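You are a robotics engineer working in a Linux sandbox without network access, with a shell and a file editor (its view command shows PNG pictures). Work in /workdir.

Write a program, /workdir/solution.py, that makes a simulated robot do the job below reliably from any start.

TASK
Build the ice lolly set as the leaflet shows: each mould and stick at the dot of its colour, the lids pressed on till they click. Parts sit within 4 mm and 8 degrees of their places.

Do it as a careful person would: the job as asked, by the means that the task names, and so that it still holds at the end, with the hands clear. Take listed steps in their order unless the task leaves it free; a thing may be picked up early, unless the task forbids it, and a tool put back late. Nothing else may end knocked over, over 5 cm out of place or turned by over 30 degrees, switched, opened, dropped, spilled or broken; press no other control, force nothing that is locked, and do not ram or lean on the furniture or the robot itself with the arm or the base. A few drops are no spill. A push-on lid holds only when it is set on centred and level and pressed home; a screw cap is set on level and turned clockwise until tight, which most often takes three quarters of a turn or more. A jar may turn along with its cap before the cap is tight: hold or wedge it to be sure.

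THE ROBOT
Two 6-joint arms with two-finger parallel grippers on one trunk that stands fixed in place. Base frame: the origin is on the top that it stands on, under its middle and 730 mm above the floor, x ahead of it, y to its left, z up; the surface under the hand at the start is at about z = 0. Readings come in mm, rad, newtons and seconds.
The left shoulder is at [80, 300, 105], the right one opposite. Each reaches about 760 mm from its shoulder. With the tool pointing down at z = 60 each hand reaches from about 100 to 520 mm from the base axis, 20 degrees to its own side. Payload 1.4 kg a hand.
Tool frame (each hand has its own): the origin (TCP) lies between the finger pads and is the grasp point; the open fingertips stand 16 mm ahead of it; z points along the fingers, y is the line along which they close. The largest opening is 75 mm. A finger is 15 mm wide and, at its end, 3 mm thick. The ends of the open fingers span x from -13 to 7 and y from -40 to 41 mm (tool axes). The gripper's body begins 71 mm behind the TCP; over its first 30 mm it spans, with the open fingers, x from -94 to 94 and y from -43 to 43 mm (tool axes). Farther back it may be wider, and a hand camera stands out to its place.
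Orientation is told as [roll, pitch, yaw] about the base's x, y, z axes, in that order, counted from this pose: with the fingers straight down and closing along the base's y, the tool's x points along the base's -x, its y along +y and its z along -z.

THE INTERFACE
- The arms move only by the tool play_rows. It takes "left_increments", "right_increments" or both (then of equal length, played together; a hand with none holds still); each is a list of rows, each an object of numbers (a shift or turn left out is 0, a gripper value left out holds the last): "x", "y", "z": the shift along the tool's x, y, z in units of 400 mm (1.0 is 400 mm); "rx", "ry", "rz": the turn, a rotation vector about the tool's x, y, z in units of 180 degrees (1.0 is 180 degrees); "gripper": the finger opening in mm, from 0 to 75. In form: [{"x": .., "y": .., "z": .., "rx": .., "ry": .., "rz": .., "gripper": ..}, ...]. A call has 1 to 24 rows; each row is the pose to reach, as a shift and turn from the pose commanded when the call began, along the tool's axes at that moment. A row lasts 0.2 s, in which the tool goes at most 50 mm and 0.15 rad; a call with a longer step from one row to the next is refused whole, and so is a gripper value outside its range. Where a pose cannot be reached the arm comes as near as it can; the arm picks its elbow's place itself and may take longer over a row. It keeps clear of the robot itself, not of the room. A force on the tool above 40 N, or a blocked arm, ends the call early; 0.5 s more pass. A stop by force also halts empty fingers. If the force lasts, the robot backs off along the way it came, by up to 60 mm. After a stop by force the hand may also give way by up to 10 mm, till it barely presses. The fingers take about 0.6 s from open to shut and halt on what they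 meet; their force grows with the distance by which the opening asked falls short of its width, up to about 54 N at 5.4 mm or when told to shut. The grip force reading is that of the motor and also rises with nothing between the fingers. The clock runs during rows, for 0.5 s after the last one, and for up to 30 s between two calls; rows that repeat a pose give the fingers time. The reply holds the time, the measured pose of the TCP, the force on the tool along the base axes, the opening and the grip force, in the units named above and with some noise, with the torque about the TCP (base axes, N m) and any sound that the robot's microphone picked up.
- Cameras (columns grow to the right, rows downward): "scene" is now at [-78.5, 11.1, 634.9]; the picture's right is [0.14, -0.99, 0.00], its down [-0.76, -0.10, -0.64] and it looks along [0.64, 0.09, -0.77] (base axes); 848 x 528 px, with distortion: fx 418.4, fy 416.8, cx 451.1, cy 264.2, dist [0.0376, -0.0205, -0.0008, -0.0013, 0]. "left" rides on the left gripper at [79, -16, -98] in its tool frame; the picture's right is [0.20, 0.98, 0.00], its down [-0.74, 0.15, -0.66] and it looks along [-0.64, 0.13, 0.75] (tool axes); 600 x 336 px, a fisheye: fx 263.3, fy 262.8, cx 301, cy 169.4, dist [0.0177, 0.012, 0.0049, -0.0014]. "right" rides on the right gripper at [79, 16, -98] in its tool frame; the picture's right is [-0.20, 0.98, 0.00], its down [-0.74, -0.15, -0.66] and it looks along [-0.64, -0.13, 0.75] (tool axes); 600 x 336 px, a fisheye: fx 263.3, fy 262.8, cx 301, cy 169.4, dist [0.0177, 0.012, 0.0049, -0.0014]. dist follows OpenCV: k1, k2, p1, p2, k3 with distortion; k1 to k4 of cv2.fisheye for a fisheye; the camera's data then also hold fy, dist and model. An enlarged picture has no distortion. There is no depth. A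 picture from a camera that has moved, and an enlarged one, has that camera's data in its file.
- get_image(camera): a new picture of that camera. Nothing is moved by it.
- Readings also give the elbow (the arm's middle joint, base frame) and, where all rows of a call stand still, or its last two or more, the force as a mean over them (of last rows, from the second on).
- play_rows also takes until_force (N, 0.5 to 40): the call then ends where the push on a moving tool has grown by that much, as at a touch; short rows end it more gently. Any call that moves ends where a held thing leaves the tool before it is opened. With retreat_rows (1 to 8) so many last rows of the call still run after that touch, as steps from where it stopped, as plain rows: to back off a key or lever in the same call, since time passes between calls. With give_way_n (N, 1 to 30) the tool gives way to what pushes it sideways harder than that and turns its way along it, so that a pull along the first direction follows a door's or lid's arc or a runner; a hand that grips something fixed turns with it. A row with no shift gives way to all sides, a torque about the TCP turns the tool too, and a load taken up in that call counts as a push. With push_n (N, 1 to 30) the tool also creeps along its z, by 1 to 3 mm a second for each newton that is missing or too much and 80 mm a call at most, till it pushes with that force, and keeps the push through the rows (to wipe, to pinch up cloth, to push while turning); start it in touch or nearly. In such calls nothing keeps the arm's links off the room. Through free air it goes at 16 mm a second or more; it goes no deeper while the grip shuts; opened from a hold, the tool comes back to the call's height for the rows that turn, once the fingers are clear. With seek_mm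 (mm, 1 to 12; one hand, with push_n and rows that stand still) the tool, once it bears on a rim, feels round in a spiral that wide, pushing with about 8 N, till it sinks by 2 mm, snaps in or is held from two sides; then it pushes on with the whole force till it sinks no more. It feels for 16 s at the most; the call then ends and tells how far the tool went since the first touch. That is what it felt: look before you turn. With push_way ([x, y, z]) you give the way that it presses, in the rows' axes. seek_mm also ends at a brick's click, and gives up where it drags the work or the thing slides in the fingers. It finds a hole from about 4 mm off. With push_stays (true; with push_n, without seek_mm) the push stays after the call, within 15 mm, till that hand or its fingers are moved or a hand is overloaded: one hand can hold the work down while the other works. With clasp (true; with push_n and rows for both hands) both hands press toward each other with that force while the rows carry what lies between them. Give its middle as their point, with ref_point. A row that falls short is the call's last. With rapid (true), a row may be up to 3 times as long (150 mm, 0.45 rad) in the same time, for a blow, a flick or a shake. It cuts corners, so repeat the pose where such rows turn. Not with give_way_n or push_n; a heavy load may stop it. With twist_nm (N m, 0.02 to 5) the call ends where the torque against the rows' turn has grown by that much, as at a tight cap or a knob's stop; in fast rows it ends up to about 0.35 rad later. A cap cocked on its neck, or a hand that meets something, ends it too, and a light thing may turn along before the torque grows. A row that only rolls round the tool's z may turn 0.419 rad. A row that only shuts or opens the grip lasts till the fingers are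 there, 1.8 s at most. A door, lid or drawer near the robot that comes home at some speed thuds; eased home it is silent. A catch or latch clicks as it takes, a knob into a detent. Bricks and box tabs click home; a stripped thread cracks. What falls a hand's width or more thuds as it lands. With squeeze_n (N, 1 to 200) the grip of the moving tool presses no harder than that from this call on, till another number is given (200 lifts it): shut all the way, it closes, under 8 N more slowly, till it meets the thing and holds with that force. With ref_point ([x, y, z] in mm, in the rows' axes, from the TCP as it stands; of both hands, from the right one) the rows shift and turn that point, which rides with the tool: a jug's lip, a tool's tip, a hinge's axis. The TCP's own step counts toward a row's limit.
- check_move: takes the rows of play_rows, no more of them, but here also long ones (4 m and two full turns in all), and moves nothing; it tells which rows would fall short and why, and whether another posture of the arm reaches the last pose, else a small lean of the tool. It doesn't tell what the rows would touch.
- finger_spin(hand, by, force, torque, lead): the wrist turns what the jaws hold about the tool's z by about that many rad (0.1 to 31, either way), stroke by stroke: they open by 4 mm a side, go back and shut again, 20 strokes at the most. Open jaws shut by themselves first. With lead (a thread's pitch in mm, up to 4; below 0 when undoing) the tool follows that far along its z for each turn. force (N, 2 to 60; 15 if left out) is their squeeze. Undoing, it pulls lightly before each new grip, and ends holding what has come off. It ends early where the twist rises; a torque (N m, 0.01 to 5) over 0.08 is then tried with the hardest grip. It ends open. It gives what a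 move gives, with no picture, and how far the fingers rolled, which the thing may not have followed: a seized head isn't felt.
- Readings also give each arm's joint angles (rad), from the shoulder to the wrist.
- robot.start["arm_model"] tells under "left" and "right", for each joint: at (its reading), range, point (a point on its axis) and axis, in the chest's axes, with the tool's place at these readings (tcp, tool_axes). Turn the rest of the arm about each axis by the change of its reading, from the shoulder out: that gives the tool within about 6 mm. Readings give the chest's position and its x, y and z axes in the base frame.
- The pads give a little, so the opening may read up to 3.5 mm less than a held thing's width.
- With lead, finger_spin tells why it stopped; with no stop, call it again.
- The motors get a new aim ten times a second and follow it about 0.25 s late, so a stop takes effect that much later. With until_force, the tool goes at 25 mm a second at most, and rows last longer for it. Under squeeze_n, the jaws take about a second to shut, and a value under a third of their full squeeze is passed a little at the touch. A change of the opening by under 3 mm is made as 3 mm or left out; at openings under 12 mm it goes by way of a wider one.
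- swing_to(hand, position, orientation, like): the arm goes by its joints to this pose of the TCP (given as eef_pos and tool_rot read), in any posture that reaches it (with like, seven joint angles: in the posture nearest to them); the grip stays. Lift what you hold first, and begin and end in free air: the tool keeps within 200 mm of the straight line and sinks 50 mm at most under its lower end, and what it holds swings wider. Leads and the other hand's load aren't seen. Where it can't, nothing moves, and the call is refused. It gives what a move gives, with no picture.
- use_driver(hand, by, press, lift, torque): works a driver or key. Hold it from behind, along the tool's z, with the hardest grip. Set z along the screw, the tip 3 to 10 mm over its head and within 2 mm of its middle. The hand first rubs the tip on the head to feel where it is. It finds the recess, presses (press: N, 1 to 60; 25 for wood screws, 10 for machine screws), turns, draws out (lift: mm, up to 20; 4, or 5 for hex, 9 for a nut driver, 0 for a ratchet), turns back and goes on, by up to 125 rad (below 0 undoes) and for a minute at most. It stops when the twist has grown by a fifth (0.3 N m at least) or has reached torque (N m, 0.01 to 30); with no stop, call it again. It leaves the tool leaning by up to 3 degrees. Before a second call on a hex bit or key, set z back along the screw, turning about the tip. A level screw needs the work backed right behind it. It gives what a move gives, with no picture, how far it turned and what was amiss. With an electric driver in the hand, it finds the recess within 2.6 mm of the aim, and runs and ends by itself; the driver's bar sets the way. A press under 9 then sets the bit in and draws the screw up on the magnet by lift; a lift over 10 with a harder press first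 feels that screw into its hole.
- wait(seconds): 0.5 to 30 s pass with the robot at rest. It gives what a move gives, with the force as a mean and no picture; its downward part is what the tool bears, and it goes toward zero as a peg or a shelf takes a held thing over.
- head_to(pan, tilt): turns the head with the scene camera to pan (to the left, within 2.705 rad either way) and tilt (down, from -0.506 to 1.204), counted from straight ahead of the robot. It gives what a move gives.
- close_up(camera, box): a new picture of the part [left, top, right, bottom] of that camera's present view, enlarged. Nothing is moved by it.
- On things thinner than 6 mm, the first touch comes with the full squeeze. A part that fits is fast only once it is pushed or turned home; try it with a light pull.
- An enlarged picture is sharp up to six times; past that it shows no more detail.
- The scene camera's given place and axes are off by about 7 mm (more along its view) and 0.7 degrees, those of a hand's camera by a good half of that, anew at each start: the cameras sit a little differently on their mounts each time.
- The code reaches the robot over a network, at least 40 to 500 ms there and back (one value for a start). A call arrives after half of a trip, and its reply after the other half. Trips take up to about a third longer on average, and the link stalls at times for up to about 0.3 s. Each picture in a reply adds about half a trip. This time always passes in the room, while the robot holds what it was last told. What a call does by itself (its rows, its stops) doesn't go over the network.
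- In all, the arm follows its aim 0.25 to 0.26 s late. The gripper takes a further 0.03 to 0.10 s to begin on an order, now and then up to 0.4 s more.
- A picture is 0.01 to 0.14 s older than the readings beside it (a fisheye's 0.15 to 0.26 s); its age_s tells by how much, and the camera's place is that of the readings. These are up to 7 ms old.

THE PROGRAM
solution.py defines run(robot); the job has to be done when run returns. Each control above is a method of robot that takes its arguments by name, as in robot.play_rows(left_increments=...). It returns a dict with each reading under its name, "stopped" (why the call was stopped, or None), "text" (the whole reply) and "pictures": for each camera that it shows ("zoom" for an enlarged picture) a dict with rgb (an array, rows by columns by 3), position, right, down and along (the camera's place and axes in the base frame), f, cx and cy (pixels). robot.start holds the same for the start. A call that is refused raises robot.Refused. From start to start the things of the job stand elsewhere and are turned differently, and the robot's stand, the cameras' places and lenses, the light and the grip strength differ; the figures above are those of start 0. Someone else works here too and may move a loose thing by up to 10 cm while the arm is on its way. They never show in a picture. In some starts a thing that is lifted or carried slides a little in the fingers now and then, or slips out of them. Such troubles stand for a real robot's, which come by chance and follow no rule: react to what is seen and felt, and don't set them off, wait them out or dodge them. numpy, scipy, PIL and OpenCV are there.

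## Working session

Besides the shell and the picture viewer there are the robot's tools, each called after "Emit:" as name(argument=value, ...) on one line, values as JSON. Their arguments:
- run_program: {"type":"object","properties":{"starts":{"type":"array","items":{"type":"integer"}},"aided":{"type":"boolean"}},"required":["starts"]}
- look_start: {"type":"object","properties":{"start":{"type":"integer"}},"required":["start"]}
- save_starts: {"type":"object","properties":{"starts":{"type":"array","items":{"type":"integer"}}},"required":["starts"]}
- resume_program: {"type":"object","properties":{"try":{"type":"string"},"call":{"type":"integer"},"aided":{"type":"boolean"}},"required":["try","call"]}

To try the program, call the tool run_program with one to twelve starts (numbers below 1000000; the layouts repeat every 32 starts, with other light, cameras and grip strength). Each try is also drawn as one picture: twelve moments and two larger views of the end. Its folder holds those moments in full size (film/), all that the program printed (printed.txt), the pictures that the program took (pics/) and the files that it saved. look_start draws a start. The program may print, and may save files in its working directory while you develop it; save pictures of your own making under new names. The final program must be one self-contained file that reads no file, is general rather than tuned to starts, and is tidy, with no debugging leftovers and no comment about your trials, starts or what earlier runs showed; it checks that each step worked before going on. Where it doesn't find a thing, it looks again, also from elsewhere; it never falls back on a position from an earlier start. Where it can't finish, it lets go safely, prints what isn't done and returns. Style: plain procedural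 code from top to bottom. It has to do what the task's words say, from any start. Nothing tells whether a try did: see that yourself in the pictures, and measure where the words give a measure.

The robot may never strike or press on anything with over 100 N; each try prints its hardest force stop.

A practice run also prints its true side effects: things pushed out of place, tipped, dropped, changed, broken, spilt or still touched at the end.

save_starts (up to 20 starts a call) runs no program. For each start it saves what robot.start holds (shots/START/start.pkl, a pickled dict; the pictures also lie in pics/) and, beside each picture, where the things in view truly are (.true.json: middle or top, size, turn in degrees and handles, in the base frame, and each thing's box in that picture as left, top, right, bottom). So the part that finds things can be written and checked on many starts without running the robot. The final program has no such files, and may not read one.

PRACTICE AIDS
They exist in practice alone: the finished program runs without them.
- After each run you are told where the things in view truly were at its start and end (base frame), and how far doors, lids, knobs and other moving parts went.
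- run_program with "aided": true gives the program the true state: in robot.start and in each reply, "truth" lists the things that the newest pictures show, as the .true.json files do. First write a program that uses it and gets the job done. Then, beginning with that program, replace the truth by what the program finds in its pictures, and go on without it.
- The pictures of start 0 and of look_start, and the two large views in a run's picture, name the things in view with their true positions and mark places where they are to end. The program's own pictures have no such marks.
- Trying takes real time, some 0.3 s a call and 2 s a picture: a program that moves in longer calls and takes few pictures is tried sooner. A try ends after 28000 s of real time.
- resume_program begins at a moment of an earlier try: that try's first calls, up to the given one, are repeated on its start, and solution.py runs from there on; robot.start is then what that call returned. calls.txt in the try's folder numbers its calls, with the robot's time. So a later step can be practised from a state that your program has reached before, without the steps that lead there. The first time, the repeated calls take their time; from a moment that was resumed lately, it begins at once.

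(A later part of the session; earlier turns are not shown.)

```bash
cd /workdir; ls; wc -l src/*.py; cat src/p1*.py src/p2*.py
```

```text
dev
pics
runs
shots
solution.py
src
src_bak1
start0
tmp
   84 src/p1_geometry.py
  194 src/p2_shapes.py
  151 src/p3_arm.py
  259 src/p4_vision.py
  344 src/p5_survey.py
  237 src/p6_motion.py
  184 src/p7_plan.py
  487 src/p8_work.py
 1940 total
"""Builds the ice lolly set: end frames, deck, moulds, lids, sticks and filler, in the leaflet's order.

Every thing has a small shape model whose edges are fitted to the pictures. The stand's base also
serves to calibrate the scene camera and both arms. Lengths are in mm, angles in rad, and a pose is
a 4 x 4 matrix in the robot's base frame.
"""
from types import SimpleNamespace as Record

import cv2
import numpy as np
from numpy.linalg import inv, norm
from scipy.optimize import least_squares

# ---------------------------------------------------------------- poses

DEG = np.pi / 180
X, Y, Z = np.eye(3)


def pose(place=(0, 0, 0), turn=(0, 0, 0)):
    """The pose at this place, turned by this rotation vector."""
    out = np.eye(4)
    out[:3, :3] = cv2.Rodrigues(np.array(turn, float))[0]
    out[:3, 3] = place
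    return out


def spin(axis, angle):
    """The turn about an axis; for many angles, many turns."""
    cross = np.zeros((4, 4))
    cross[:3, :3] = np.cross(np.eye(3), axis)
    angle = np.asarray(angle, float)[..., None, None]
    return np.eye(4) + np.sin(angle) * cross + (1 - np.cos(angle)) * (cross @ cross)


def raised(T, height):
    return pose(Z * height) @ T


def turn_of(T):
    """The rotation vector of a pose."""
    return cv2.Rodrigues(np.ascontiguousarray(T[:3, :3]))[0].ravel()


def carry(T, points):
    return np.asarray(points, float) @ T[:3, :3].T + T[:3, 3]


def unit(v):
    return v / (norm(v, axis=-1, keepdims=True) + 1e-12)


def nudge(frame, step):
    """The motion that shifts and turns by the six numbers of step, along the axes of frame."""
    return frame @ pose(step[:3], step[3:]) @ inv(frame)


def offset(frame, motion):
    """The six numbers of a motion along the axes of frame: the inverse of nudge."""
    local = inv(frame) @ motion @ frame
    return np.r_[local[:3, 3], turn_of(local)]


def blend(A, B, share):
    """The pose at this share of the straight way from A to B."""
    out = A @ pose(turn=turn_of(inv(A) @ B) * share)
    out[:3, 3] = A[:3, 3] + (B[:3, 3] - A[:3, 3]) * share
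    return out


def gap_between(A, B):
    """Distance and angle between two poses."""
    return norm(A[:3, 3] - B[:3, 3]), norm(turn_of(inv(A) @ B))


def heading(v):
    return np.arctan2(v[..., 1], v[..., 0])


def spread(shift, rise, tilt, yaw):
    """How far a pose may be off: sideways and up in mm, in tilt and yaw in degrees."""
    return np.array([shift, shift, rise, tilt * DEG, tilt * DEG, yaw * DEG])


# ---------------------------------------------------------------- shapes

def oblong(z, width, length, radius=0.0, at=(0, 0), steps=3):
    """A level ring of points: a rectangle with rounded corners."""
    points = []
    for k, (sx, sy) in enumerate([(1, 1), (-1, 1), (-1, -1), (1, -1)]):
        for a in (k + np.arange(steps + 1) / max(steps, 1)) * np.pi / 2:
            points.append([at[0] + sx * (width / 2 - radius) + radius * np.cos(a),
                           at[1] + sy * (length / 2 - radius) + radius * np.sin(a), z])
    return np.array(points)


def square(z, width, length, at=(0, 0)):
    return oblong(z, width, length, 0, at, 0)


def circle(z, diameter, at=(0, 0), count=24):
    a = np.arange(count) * 2 * np.pi / count
    return np.stack([at[0] + diameter / 2 * np.cos(a), at[1] + diameter / 2 * np.sin(a), np.full(count, z)], 1)


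def loft(rings, first=-Z, last=Z, caps=(True, True)):
    """A skin over rings, as edges (both ends, normals to the left and right) and triangles.

    first and last are the normals of the faces that adjoin the first and the last ring.
    """
    here = np.array(rings, float)
    onward = np.roll(here, -1, 1)
    count = here.shape[1]
    sides = unit(np.cross(onward[1:] - here[:-1], here[1:] - onward[:-1]))
    normals = np.concatenate([np.tile(first, (1, count, 1)), sides, np.tile(last, (1, count, 1))])
    edges = [np.stack([here, onward, normals[1:], normals[:-1]], 2),
             np.stack([here[:-1], here[1:], np.roll(sides, 1, 1), sides], 2)]
    faces = [np.stack([here[:-1], onward[:-1], onward[1:]], 2), np.stack([here[:-1], onward[1:], here[1:]], 2)]
    for capped, ring in zip(caps, (here[0][::-1], here[-1])):
        if capped:
            faces.append(np.stack([np.tile(ring[0], (count - 2, 1)), ring[1:-1], ring[2:]], 1))
    return np.concatenate([e.reshape(-1, 4, 3) for e in edges]), np.concatenate([f.reshape(-1, 3, 3) for f in faces])


def boss(rings):
    """A hollow wall that stands on a level face."""
    return loft(rings, first=Z, caps=(False, False))


def block(low, high, width, length, x=0, y=0):
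    return loft([square(low, width, length, (x, y)), square(high, width, length, (x, y))])


def filling(box):
    """A block that hides what lies behind it, but has no edges to look for."""
    edges, faces = block(*box)
    return edges[:0], faces


def balls_in(middle, half):
    """Balls (x, y, z, radius) that fill a box."""
    radius = half.min()
    counts = np.ceil(2 * (half - radius) / max(1.6 * radius, 9)).astype(int) + 1
    grid = np.meshgrid(*[np.linspace(radius - h, h - radius, min(n, 24)) for h, n in zip(half, counts)])
    return np.c_[np.stack(grid, -1).reshape(-1, 3) + middle, np.full(grid[0].size, max(radius, 1.3 * radius - 3.6))]


def shape(boxes, solids=None, trims=()):
    """Boxes (low, high, width, length, x, y) to keep clear of, and the skins that pictures show.

    The solids make the silhouette; the trims add detail to them.
    """
    solids = solids or [filling(box) for box in boxes]
    boxes = np.array([(tuple(box) + (0, 0))[:6] for box in boxes], float)
    middles, halves = np.c_[boxes[:, 4:], boxes[:, :2].mean(1)], np.c_[boxes[:, 2:4], boxes[:, 1] - boxes[:, 0]] / 2
    edges, faces = (np.concatenate(column) for column in zip(*solids, *trims))
    lumps = [np.unique(skin[1].reshape(-1, 3), axis=0) for skin in solids]
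    low, high = (middles - halves).min(0), (middles + halves).max(0)
    return Record(edges=edges, faces=faces, lumps=lumps, corners=np.concatenate(lumps), middle=(low + high) / 2,
                  half=(high - low) / 2, radius=norm(high - low) / 2, box_middles=middles, box_halves=halves,
                  balls=np.concatenate([balls_in(*box) for box in zip(middles, halves)]))


SEATS = [-100, -60, -20, 20, 60]     # along the base: the five moulds' rims, with the dots before them
SOCKETS = [-132, 132]
FILLER_SEAT = 102
DOT_ROW, PLATE, SHOULDER = -33, 12, 50
TRAY, RAILS, HOLDER_PITCH = 9, 21, 54


def base_shape():
    arc = np.linspace(0.05, np.pi / 2, 4)
    edge = [(2.8 * (1 - np.cos(a)), 2.8 * np.sin(a)) for a in arc]
    edge += [(PLATE - z, r) for z, r in edge[::-1]]
    rim = [(PLATE, 25.7, 42.1, 3.6), (18, 25.7, 42.1, 3.6), (18, 23.5, 39.8, 2), (16, 19.6, 36, 0.5),
           (PLATE, 19.6, 36, 0.5)]
    socket = [(PLATE, 16.7, 64.7, 4.5), (26, 16.7, 64.7, 4.5), (26, 11.5, 59.5, 1.5), (24.5, 8.55, 56.55, 0.3),
              (PLATE, 8.55, 56.55, 0.3)]
    return shape([(0, PLATE, 296, 90), (PLATE, 18, 186, 42, -20, 0)] + [(PLATE, 26, 17, 65, x, 0) for x in SOCKETS],
                 [loft([oblong(z, 290.4 + 2 * r, 84.4 + 2 * r, r) for z, r in edge])],
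                 [boss([oblong(*ring, (x, 0), 2) for ring in profile])
                  for profile, places in ((rim, SEATS), (socket, SOCKETS)) for x in places])


def deck_shape():
    holes = sorted([(x, 23.4, 41.5) for x in SEATS] + [(x, 9.5, 25.4) for x in SOCKETS] + [(FILLER_SEAT, 17.2, 17.2)])
    ends = [-143] + [x + side * width / 2 for x, width, _ in holes for side in (-1, 1)] + [143]
    boxes = [(0, 6, b - a, 56, (a + b) / 2, 0) for a, b in zip(ends[::2], ends[1::2])]
    boxes += [(0, 6, width, 28 - length / 2, x, side * (14 + length / 4))
              for x, width, length in holes for side in (-1, 1)]
    walls = [loft([square(z, width, length, (x, 0)) for z in (6, 0)], Z, -Z, (False, False))
             for x, width, length in holes]
    return shape(boxes, trims=walls + [loft([square(z, 286, 56) for z in (0, 6)], caps=(False, False))])


def rounded(*rings):
    return loft([oblong(*ring) for ring in rings])


def turned(*rings):
    return loft([circle(*ring) for ring in rings])


SHAPES = {
    "base": base_shape(),
    "deck": deck_shape(),
    "frame": shape([(0, SHOULDER, 8, 56), (SHOULDER, 68, 8, 24)],
                   [block(0, SHOULDER, 8, 56),
                    loft([square(SHOULDER, 8, 24), square(65, 8, 24), square(68, 4.2, 20.2)], Z, caps=(False, True))]),
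    "mould": shape([(0, 20, 19, 36), (20, 75, 22, 40)],
                   [rounded((0, 16, 33, 4), (44, 22, 40, 4.7), (75, 22, 40, 4.7), (75, 17.5, 35.5, 2.8),
                            (40, 17.5, 35.5, 2.8))]),
    "lid": shape([(0, 6, 17, 35), (6, 15, 28, 48)],
                 [rounded((6, 28, 48, 5), (15, 28, 48, 5), (15, 8, 16, 0.3), (13, 4.6, 12.6, 0.2), (6.5, 4.6, 12.6, 0.2)),
                  rounded((0, 15, 33, 2), (2, 17, 35, 2.5), (6, 17, 35, 2.5))]),
    "stick": shape([(0, 60, 4, 12), (60, 98, 10, 24)],
                   [rounded((0, 2, 6, 0.9), (5, 3.9, 12, 1.1), (60, 3.9, 12, 1.1)),
                    rounded((60, 10, 22, 3), (67, 10, 24, 3), (90, 10, 24, 3), (98, 8, 18, 3))]),
    "filler": shape([(0, 34, 16, 16), (34, 46, 28, 28), (46, 64, 38, 24), (46, 64, 24, 38)],
                    [turned((0, 12.4), (12, 16), (34, 16)),
                     turned((34, 24), (52, 38), (64, 38), (64, 34), (52, 34), (38, 20))]),
    "dot": shape([(0, 0.1, 12, 12)], [loft([circle(0, 12, count=12)])]),
    # The tray of the sticks and moulds, from the middle stick's foot, and that of the deck, from the deck's.
    "stick tray": shape([(-TRAY, 0, 270, 220, 0, -5)]
                        + [(0, 35, 11.5, 19.5, HOLDER_PITCH * k, 0) for k in range(-2, 3)]
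                        + [(0, 12, 27, 44, HOLDER_PITCH * k, 74) for k in range(-2, 3)]),
    "deck tray": shape([(-21, -12, 270, 180, 0, -50), (-12, 0, 10, 66, -76, 0), (-12, 0, 10, 66, 76, 0),
                        (-12, -2, 14.5, 64, 30, -96), (-12, -2, 14.5, 64, 95, -96), (-12, 15, 27, 27, -66, -97)]),
    "leaflet": shape([(0, 303, 80, 424, 40, 0)], [block(0, 300, 2, 420, 1, 0)]),
    "wall": shape([(0, 1500, 200, 3000, 100, 0)]),
    "table": shape([(-100, 0, 3000, 3000)]),
    "trunk": shape([(0, 30, 110, 110), (0, 800, 70, 70, -20, 0), (0, 150, 100, 100, 60, 300), (0, 150, 100, 100, 60, -300)]),
}


def thing(kind, colour=None, T=None):
    return Record(kind=kind, colour=colour, shape=SHAPES[kind], T=T, sunk=-1, seat=None, shifts=0, match=0, seen=0, support=0)


def middle_of(item):
    return carry(item.T, item.shape.middle)


def corners_of(item):
    return carry(item.T, item.shape.corners)


# For each kind of part, in the leaflet's order: the ways it can rest and which of them are steady, the
# turns that leave it looking the same, the level of its foot in the stand, how deep it goes into its
# seat and into a holder, the kind that it is set into, and where it can be held (place, line of the
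# fingers, width), the best first.
UPRIGHT, HALF_TURN, UPSIDE_DOWN = np.eye(4), spin(Z, np.pi), spin(Y, np.pi)
ON_FACE, ON_EDGE = spin(Y, np.pi / 2), spin(X, np.pi / 2)
KINDS = {
    "frame": Record(rests=[UPRIGHT, ON_FACE, ON_EDGE], steady=[0, 1], same=[UPRIGHT, HALF_TURN],
                    level=PLATE, depth=14, sunk=10, host=None,
                    holds=[((0, 0, 58), Y, 24), ((0, 0, 57), X, 8), ((0, 0, 42), Y, 56), ((0, 0, 42), X, 8),
                           ((0, 0, 14), Y, 56), ((0, 0, 14), X, 8)]),
    "deck": Record(rests=[UPRIGHT, ON_EDGE], steady=[0], same=[UPRIGHT, pose((0, 0, 6), X * np.pi)],
                   level=PLATE + SHOULDER, depth=18, sunk=-1, host="frame",
                   holds=[((0, 0, 3), X, 16.6), ((0, 0, 3), Y, 56), ((-50, 0, 3), Y, 56), ((50, 0, 3), Y, 56)]),
    "mould": Record(rests=[UPRIGHT, spin(Y, 87 * DEG), spin(X, 86 * DEG), UPSIDE_DOWN], steady=[0, 1, 2, 3],
                    same=[UPRIGHT, HALF_TURN], level=PLATE, depth=56, sunk=12, host="deck",
                    holds=[((0, 0, 68), Y, 40), ((0, 0, 68), X, 22), ((0, 0, 46), Y, 40), ((0, 0, 46), X, 22),
                           ((0, 0, 22), Y, 36.5), ((0, 0, 22), X, 19)]),
    "lid": Record(rests=[UPRIGHT, UPSIDE_DOWN, ON_FACE], steady=[0, 1], same=[UPRIGHT, HALF_TURN],
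                  level=81, depth=6, sunk=-1, host="mould",
                  holds=[((0, 0, 10.5), Y, 48), ((0, 0, 10.5), X, 28), ((0, 0, 7.5), Z, 15)]),
    "stick": Record(rests=[UPRIGHT, spin(Y, 87.5 * DEG), spin(X, 85 * DEG)], steady=[1], same=[UPRIGHT, HALF_TURN],
                    level=36, depth=60, sunk=38, host="lid",
                    holds=[((0, 0, 81), Y, 24), ((0, 0, 81), X, 10), ((0, 0, 42), Y, 12), ((0, 0, 42), X, 4)]),
    "filler": Record(rests=[UPRIGHT, spin(Y, 77 * DEG), UPSIDE_DOWN], steady=[1, 2],
                     same=list(spin(Z, np.arange(18) * 20 * DEG)), level=34, depth=34, sunk=-1, host="deck",
                     holds=[((0, 0, z), spin(Z, a)[:3, 0], width) for z, width in ((58, 38), (23, 16))
                            for a in np.arange(6) * 30 * DEG]),
}
```

```bash
cd /workdir; cat src/p3*.py src/p7*.py
```

```text
# ---------------------------------------------------------------- the arms

SIDE = {"left": 1, "right": -1}
FINGERS_DOWN = spin(Y, np.pi)
# Joints here: shoulder yaw, shoulder pitch, elbow, wrist pitch, wrist swing, wrist roll.
JOINT_AXES = np.array([Z, Y, Y, Y, X, Z])
JOINT_PLACES = [pose((60, 0, 105)), pose((20, 0, 0)), pose((0, 0, 264), -Y * np.pi / 2),
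                pose((245, 0, 60), -Y * np.pi / 2), pose((0, 0, -74)), pose()]
TOOL_PLACE = pose((-44, 0, -166.3), Y * np.pi)
JOINT_LOW = np.array([-2.0, -1.2, 0.035, -1.535, -1.4, -2.059])
JOINT_HIGH = np.array([2.0, 2.059, 2.7, 1.535, 1.4, 2.059])
STIFFNESS = np.array([80, 80, 80, 10, 10, 10.0])                  # N m a rad
PLAY = np.array([0.14, 0.03, 0.02, 0.04, 0.08, 0.05]) * DEG       # how far a link trails its motor
SAG = np.array([0, 0.05, 0.05, 0.35, 0.5, 0]) * DEG               # its bend for each N m of weight
FRICTION = np.array([0.25, 0.2, 0.15, 0.44, 0.5, 0.36]) * DEG     # how far a motor trails its command,
DRAG = np.array([0, 0.072, 0.068, 0.1, 0.1, 0]) * DEG             # and how much farther for each N m of weight
LINK_MASSES = [(1, 1.2, (0, 0, 132)), (2, 1.0, (130, 0, 55)), (3, 0.45, (20, 0, -60)), (4, 0.4, (0, 0, -20)),
               (5, 0.6, (0, 0, -80))]


def link_poses(q, hand):
    """The poses of the six links and of the tool; q may hold many postures."""
    T, links = pose(Y * 300 * SIDE[hand]), []
    for k in range(6):
        T = T @ JOINT_PLACES[k] @ spin(JOINT_AXES[k], q[..., k])
        links.append(T)
    return np.stack(links + [T @ TOOL_PLACE], -3)


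def tool_pose(q, hand):
    return link_poses(q, hand)[..., 6, :, :]


def joints_for(T, hand):
    """The joint angles that put the tool at T; out of reach, the elbow's lies beyond its range."""
    wrist = T @ inv(TOOL_PLACE)
    place = wrist[..., :3, 3] - JOINT_PLACES[0][:3, 3] - Y * 300 * SIDE[hand]
    yaw = heading(place)
    M = spin(Z, -yaw) @ wrist
    pitch = np.arctan2(M[..., 0, 2], M[..., 2, 2])
    out, up = norm(place[..., :2], axis=-1) - 20 + 74 * np.sin(pitch), place[..., 2] + 74 * np.cos(pitch)
    forearm = np.hypot(245, 60)
    cosine = (out ** 2 + up ** 2 - 264 ** 2 - forearm ** 2) / (2 * 264 * forearm)
    bend = np.arccos(np.clip(cosine, -1, 1))
    shoulder = np.arctan2(out, up) - np.arctan2(forearm * np.sin(bend), 264 + forearm * np.cos(bend))
    elbow = np.where(cosine < 0.96, bend + np.arctan2(60, 245), -1.0)
    return np.stack([yaw, shoulder, elbow, (pitch - shoulder - elbow) % (2 * np.pi) - np.pi,
                     np.arcsin(np.clip(-M[..., 1, 2], -1, 1)), np.arctan2(M[..., 1, 0], M[..., 1, 1])], -1)


def joint_room(q):
    """How far the joints are from their nearest end."""
    return np.minimum(q - JOINT_LOW, JOINT_HIGH - q).min(-1)


def joint_torques(links, point, force):
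    """The torques (N m) that a force at a point gives about the six joints."""
    axes = np.einsum("jab,jb->ja", links[:6, :3, :3], JOINT_AXES)
    return (np.cross(point - links[:6, :3, 3], force) * axes).sum(1) / 1000


def weight_torques(q, hand):
    links = link_poses(q, hand)
    return sum(joint_torques(links, carry(links[k], at), -9.81 * mass * Z) * (np.arange(6) <= k)
               for k, mass, at in LINK_MASSES)


def sag_at(q, hand):
    return SAG * weight_torques(q, hand)


def link_angles(arm, T):
    """The angles at which the links truly stand when the tool is at T."""
    return joints_for(inv(arm.fix) @ T, arm.hand)


def motor_angles(arm, angles):
    """The readings at which the links stand at these angles, apart from the joints' play."""
    return angles - arm.zero - sag_at(angles, arm.hand)


def note_tool(arm, read):
    """Takes in a reading of the tool's pose, and works out where the arm truly is."""
    q = joints_for(read, arm.hand)
    arm.trail = np.clip(arm.trail - (q - arm.q), -PLAY, PLAY)
    arm.q = q
    arm.angles = q + arm.zero + arm.trail + sag_at(q, arm.hand)
    arm.T = arm.fix @ tool_pose(arm.angles, arm.hand)
    if arm.held is not None:
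        arm.held.T = arm.T @ arm.grasp


def read_tool(reply, hand):
    roll, pitch, yaw = reply[hand + "_tool_rot"]
    return pose(reply[hand + "_eef_pos"], Z * yaw) @ spin(Y, pitch) @ spin(X, roll) @ FINGERS_DOWN


def camera_pose(picture):
    u, _, v = np.linalg.svd(np.array([picture["right"], picture["down"], picture["along"]]).T)
    out = pose(picture["position"])
    out[:3, :3] = u @ v
    return out


def new_arm(start, hand):
    read = read_tool(start, hand)
    q, mount = joints_for(read, hand), inv(read) @ camera_pose(start["pictures"][hand])
    return Record(hand=hand, q=q, angles=q, command=q, T=read, opening=start[hand + "_opening"], zero=np.zeros(6),
                  trail=np.zeros(6), bias=np.zeros(6), stand=np.eye(4), fix=np.eye(4), told_mount=mount, mount=mount,
                  doubt=30, held=None, grasp=None, width=0)


def leaning(place, yaw, tilt):
    """The tool at a place, its fingers leaning by tilt toward the heading yaw, the camera behind."""
    return pose(place, Z * yaw) @ spin(Y, -tilt) @ FINGERS_DOWN


def finger_shape(side):
    """A wedge whose pad lies at y = 0. Its sections: z, how far back it reaches along x, its thickness."""
    sections = [(-70, -96, 26), (-50, -96, 24), (-40, -66, 19), (-26, -46, 13), (-12, -31, 7), (-3, -22, 5),
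                (5, -14, 4), (11, -8, 3.5), (16, -3, 3)]
    boxes = [(low[0], high[0], 7 - (low[1] + high[1]) / 2, low[2], 3.5 + (low[1] + high[1]) / 4, side * low[2] / 2)
             for low, high in zip(sections, sections[1:])]
    rings = [square(z, 9 - back, thick + 1, ((7 + back) / 2, side * thick / 2)) for z, back, thick in sections]
    return shape(boxes, [loft(rings)])


for _side in (1, -1):
    SHAPES["finger", _side] = finger_shape(_side)
    SHAPES["palm", _side] = shape([(-89, -63, 102, 86, -44, 0), (-109, -85, 24, 32, -82, 0), (-200, -88, 60, 60, -43, 0),
                                   (-126, -110, 100, 16, 30, -10 * _side), (-127, -95, 31, 31, 87, -17 * _side)])
SHAPES["wrist"] = shape([(-106, -40, 130, 64, 34, 0), (-45, 35, 76, 85)])
SHAPES["forearm"] = shape([(20, 100, 300, 80, 120, 0)])
SHAPES["upper arm"] = shape([(0, 300, 90, 90)])


def hand_parts(arm, tool, opening):
    fingers = [thing(("finger", side), T=tool @ pose(Y * side * opening / 2)) for side in (1, -1)]
    return fingers + [thing(("palm", SIDE[arm.hand]), T=tool)]


def arm_parts(arm, links, opening):
    """The arm's parts as things, from the fingers up; links may hold many postures."""
    limbs = [thing(kind, T=links[..., k, :, :]) for k, kind in ((3, "wrist"), (2, "forearm"), (1, "upper arm"))]
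    return hand_parts(arm, links[..., 6, :, :], opening) + limbs


def parts_now(arm):
    return arm_parts(arm, arm.fix @ link_poses(arm.angles, arm.hand), arm.opening)


# ---------------------------------------------------------------- planning

STANDOFF, SPARE = 45, 12      # how far off the fingers wait, and how much wider than a part they open
# Grips taken askew, where there is no room for a square one: the part turns into line as the fingers shut.
SKEWS = [spin(X, a * DEG) for a in (-20, 20)] + [spin(Z, a * DEG) for a in (-25, 25)]


def seated(job, kind, x=None):
    return [item for item in job.parts if item.kind == kind and item.seat is not None and x in (None, item.seat)]


def hosts_of(job, kind, x):
    return seated(job, KINDS[kind].host, x if kind in ("lid", "stick") else None)


def drawn_pose(job, kind, x):
    """Where the leaflet shows a part of this kind, x along the base."""
    return job.base.T @ pose((x, 0, KINDS[kind].level))


def seat_pose(job, kind, x):
    """As drawn, but over the mouth of what takes the part, which has some play of its own."""
    shifts = []
    for host in hosts_of(job, kind, x):
        mouth = Z * host.shape.half[2] * (1 if host.kind == "deck" else 2)
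        shifts.append(carry(host.T, mouth) - carry(drawn_pose(job, host.kind, host.seat), mouth))
    return pose(np.mean(shifts or [np.zeros(3)], 0) * (1, 1, 0)) @ drawn_pose(job, kind, x)


def grips_of(kind):
    """Ways to hold a part: the tool's poses in the part's axes, with the width and a cost for each."""
    tools, widths, costs = [], [], []
    for rank, (place, line, width) in enumerate(KINDS[kind].holds):
        for y in (line, -line):
            frame, z = pose(place), unit(np.cross(y, Z if abs(y[2]) < 0.9 else X))
            frame[:3, :3] = np.array([np.cross(y, z), y, z]).T
            for depth in (2, 6, 10):
                tools += list(frame @ spin(Y, np.arange(36) * 10 * DEG) @ pose((2, 0, -depth)))
                widths += [width] * 36
                costs += [0.6 * rank / len(KINDS[kind].holds) + 0.02 * depth] * 36
    return Record(tools=np.array(tools), widths=np.array(widths), costs=np.array(costs))


def gap_cost(gaps):
    return np.where(gaps > 0.5, 2 * np.exp(-np.maximum(gaps, 0) / 5), np.inf)


def above(arm, T, height, straight=0):
    """The tool this far over T. Higher than straight, it leans outward as far as the wrist needs."""
    T = raised(T, height)
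    for _ in range(4 if height > straight else 0):
        q = link_angles(arm, T) - arm.zero
        lean = 0.7 * np.clip(q[..., 3] - JOINT_HIGH[3] + 0.1, 0, 0.1)
        T[..., :3, :3] = (spin(Z, q[..., 0]) @ spin(Y, -lean) @ spin(Z, -q[..., 0]) @ T)[..., :3, :3]
    return T


def awkwardness(arm, tools, openings, depth, things, item=None, margin=0):
    """For each pose, how tight it is for the joints and among things to come down to it, the last depth mm straight."""
    ways = link_angles(arm, np.stack([above(arm, tools, height, depth) for height in (0, 14, 30, max(STANDOFF, depth))], 1))
    room = joint_room(ways - arm.zero).min(1)
    costs = np.where(room > 0.04 + 0.01 * margin, 0.08 / np.maximum(room, 0.04) + 0.3 * ways[:, 0, 4] ** 2, np.inf)
    costs[tools[:, 2, 2] > 0] = np.inf
    for opening in np.unique(openings):
        for heights in ([0], [1, 2, 3]):
            some = np.flatnonzero(np.isfinite(costs) & (openings == opening))
            balls = arm_balls(arm, ways[some][:, heights], opening)
            gaps = clearance(balls, things, 25).min(1, initial=25)
            if item is not None:
                gaps = np.minimum(gaps, 4 * clearance(balls, [item], 9).min(1, initial=9) - 2)
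            costs[some] += gap_cost(gaps - margin) / len(heights)
    return costs


def lift_for(job, item):
    """How far the item has to go straight up to be free."""
    others = [other for other in everything(job) if other is not item and other.kind != "leaflet"]
    free = [height for height in (8, 18, 42) if clearance(balls_of(thing(item.kind, T=raised(item.T, height))), others) > 2]
    return min(free, default=KINDS[item.kind].depth + 12)


def pick_costs(job, arm, item, grips, skew=UPRIGHT):
    spare = SPARE if skew is UPRIGHT else SPARE + 14
    tools = item.T @ grips.tools @ skew
    stretch = norm(middle_of(item)[:2] - (60, 300 * SIDE[arm.hand])) / 560
    return (grips.costs + stretch ** 4 + 0.5 * (1 + tools[:, 2, 2])
            + awkwardness(arm, tools, np.minimum(grips.widths + spare, 75), lift_for(job, item), obstacles(job, item), item))


def seat_costs(job, arm, item, x, tools, widths, margin=1.5):
    """For each grip, the cost of seating the part with it, and the pose of the part that is best for that."""
    goals = seat_pose(job, item.kind, x) @ KINDS[item.kind].same
    costs = np.array([awkwardness(arm, goal @ tools, widths + 9, KINDS[item.kind].depth + 20,
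                                  obstacles(job, item), thing(item.kind, T=goal), margin) for goal in goals])
    # With the fingers too steep or too flat, the wrist gives way under a push.
    tilts = np.arccos(np.clip(-(goals[:, None] @ tools)[..., 2, 2], -1, 1))
    costs += (6 if item.kind == "lid" else 1) * (tilts - 15 * DEG) ** 2
    return costs.min(0), goals[costs.argmin(0)]


def meeting(job, item, giver, taker, given, taken):
    """The cost and the part's pose for passing it in mid air from one grip (tool, width) to another."""
    count = 3000
    poses = (spin(Z, job.random.uniform(-np.pi, np.pi, count)) @ spin(Y, np.arccos(job.random.uniform(-1, 1, count)))
             @ spin(Z, job.random.uniform(-np.pi, np.pi, count)))
    poses[:, :3, 3] = job.random.uniform((280, -60, 190), (420, 60, 300), (count, 3)) - poses[:, :3, :3] @ item.shape.middle
    ways = [link_angles(arm, poses[:, None] @ tool @ [UPRIGHT, pose(-Z * STANDOFF)])
            for arm, (tool, _) in ((giver, given), (taker, taken))]
    room = np.minimum(joint_room(ways[0]), joint_room(ways[1])).min(1)
    costs = np.where(room > 0.1, 0.15 / np.maximum(room, 0.1) + poses[:, 2, 3] / 400, np.inf)
    for k in np.argsort(costs)[:10]:
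        if np.isfinite(costs[k]):
            balls = [arm_balls(arm, way[k], 60) for arm, way in zip((giver, taker), ways)]
            apart = [clearance(one[0], arm_parts(arm, arm.fix @ link_poses(way[k, 0], arm.hand), 60)[3:])
                     for one, arm, way in zip(balls, (taker, giver), ways[::-1])]
            if min(apart + [clearance(one, obstacles(job, item)).min() for one in balls]) > 30:
                return costs[k], poses[k]
    return np.inf, None


def best_few(costs, count):
    order = np.argsort(costs)[:count]
    return order[np.isfinite(costs[order])]


def plan_passing(job, item, grips, giver, pick, seat):
    """The best pair of grips for the giver and the other hand, given what each costs to pick and to seat."""
    taker, firsts, seconds = other_arm(job, giver), best_few(pick, 60), best_few(seat, 60)
    pairs = []
    for first in firsts if len(seconds) else ():
        hand = hand_parts(giver, grips.tools[first], grips.widths[first] + SPARE)
        gaps = np.zeros(len(seconds))
        for width in np.unique(grips.widths[seconds]):
            some = grips.widths[seconds] == width
            parts = hand_parts(taker, grips.tools[seconds[some]], width + SPARE)
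            gaps[some] = np.minimum(clearance(np.concatenate([balls_of(part) for part in parts], -2), hand),
                                    clearance(balls_of(parts[2]), hand) - 15)
        costs = pick[first] + seat[seconds] + 2 * gap_cost((gaps - 3) / 2)
        pairs += [(costs[k], first, seconds[k]) for k in best_few(costs, 3)]
    plans = []
    for cost, first, second in sorted(pairs)[:25]:
        more, T = meeting(job, item, giver, taker, *[(grips.tools[k], grips.widths[k]) for k in (first, second)])
        if T is not None:
            plans.append((cost + more, first, second, T))
        if len(plans) == 4:
            break
    return min(plans, key=lambda plan: plan[0], default=(np.inf, None, None, None))


def plan_for(job, item, x, passing):
    """The cheapest way to bring the item to its seat: by one hand or, with passing, by both or by way of the table."""
    grips, plans = grips_of(item.kind), []
    seats = {hand: seat_costs(job, arm, item, x, grips.tools, grips.widths)[0] for hand, arm in job.arms.items()}
    for skew in [UPRIGHT] + SKEWS * passing:
        for hand, arm in job.arms.items():
            pick = pick_costs(job, arm, item, grips, skew) + (0 if skew is UPRIGHT else 2)
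            pick += job.random.uniform(0, 0.5, len(pick)) * job.failures
            first = (pick + seats[hand]).argmin()
            options = [(pick[first] + seats[hand][first], first, None, None, x)]
            if passing:
                options.append((pick.min() + 6.5 + 3 * item.shifts, pick.argmin(), None, None, None))
                options.append((*plan_passing(job, item, grips, arm, pick, seats[other_arm(job, arm).hand] + grips.costs), x))
            plans += [Record(cost=cost, item=item, x=goal, arm=arm, skew=skew, meeting=T,
                             grips=[(grips.tools[k], grips.widths[k]) for k in (first, second) if k is not None])
                      for cost, first, second, T, goal in options]
        if min(plan.cost for plan in plans) < 9:
            break
    return min(plans, key=lambda plan: plan.cost)


def choose(job, seats):
    """The plan for the first of the seats that is easy to fill, else for the easiest."""
    plans = []
    for passing in (False, True):
        for kind, colour, x in seats:
            loose = [item for item in job.parts if (item.kind, item.colour, item.seat) == (kind, colour, None)]
            plans += [plan_for(job, item, x, passing) for item in loose]
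            if plans and min(plan.cost for plan in plans) < (7 if passing else 4):
                return min(plans, key=lambda plan: plan.cost)
    if not any(np.isfinite(plan.cost) for plan in plans):
        raise Stuck(f"no {seats[0][0]} can be taken hold of")
    return min(plans, key=lambda plan: plan.cost)
```

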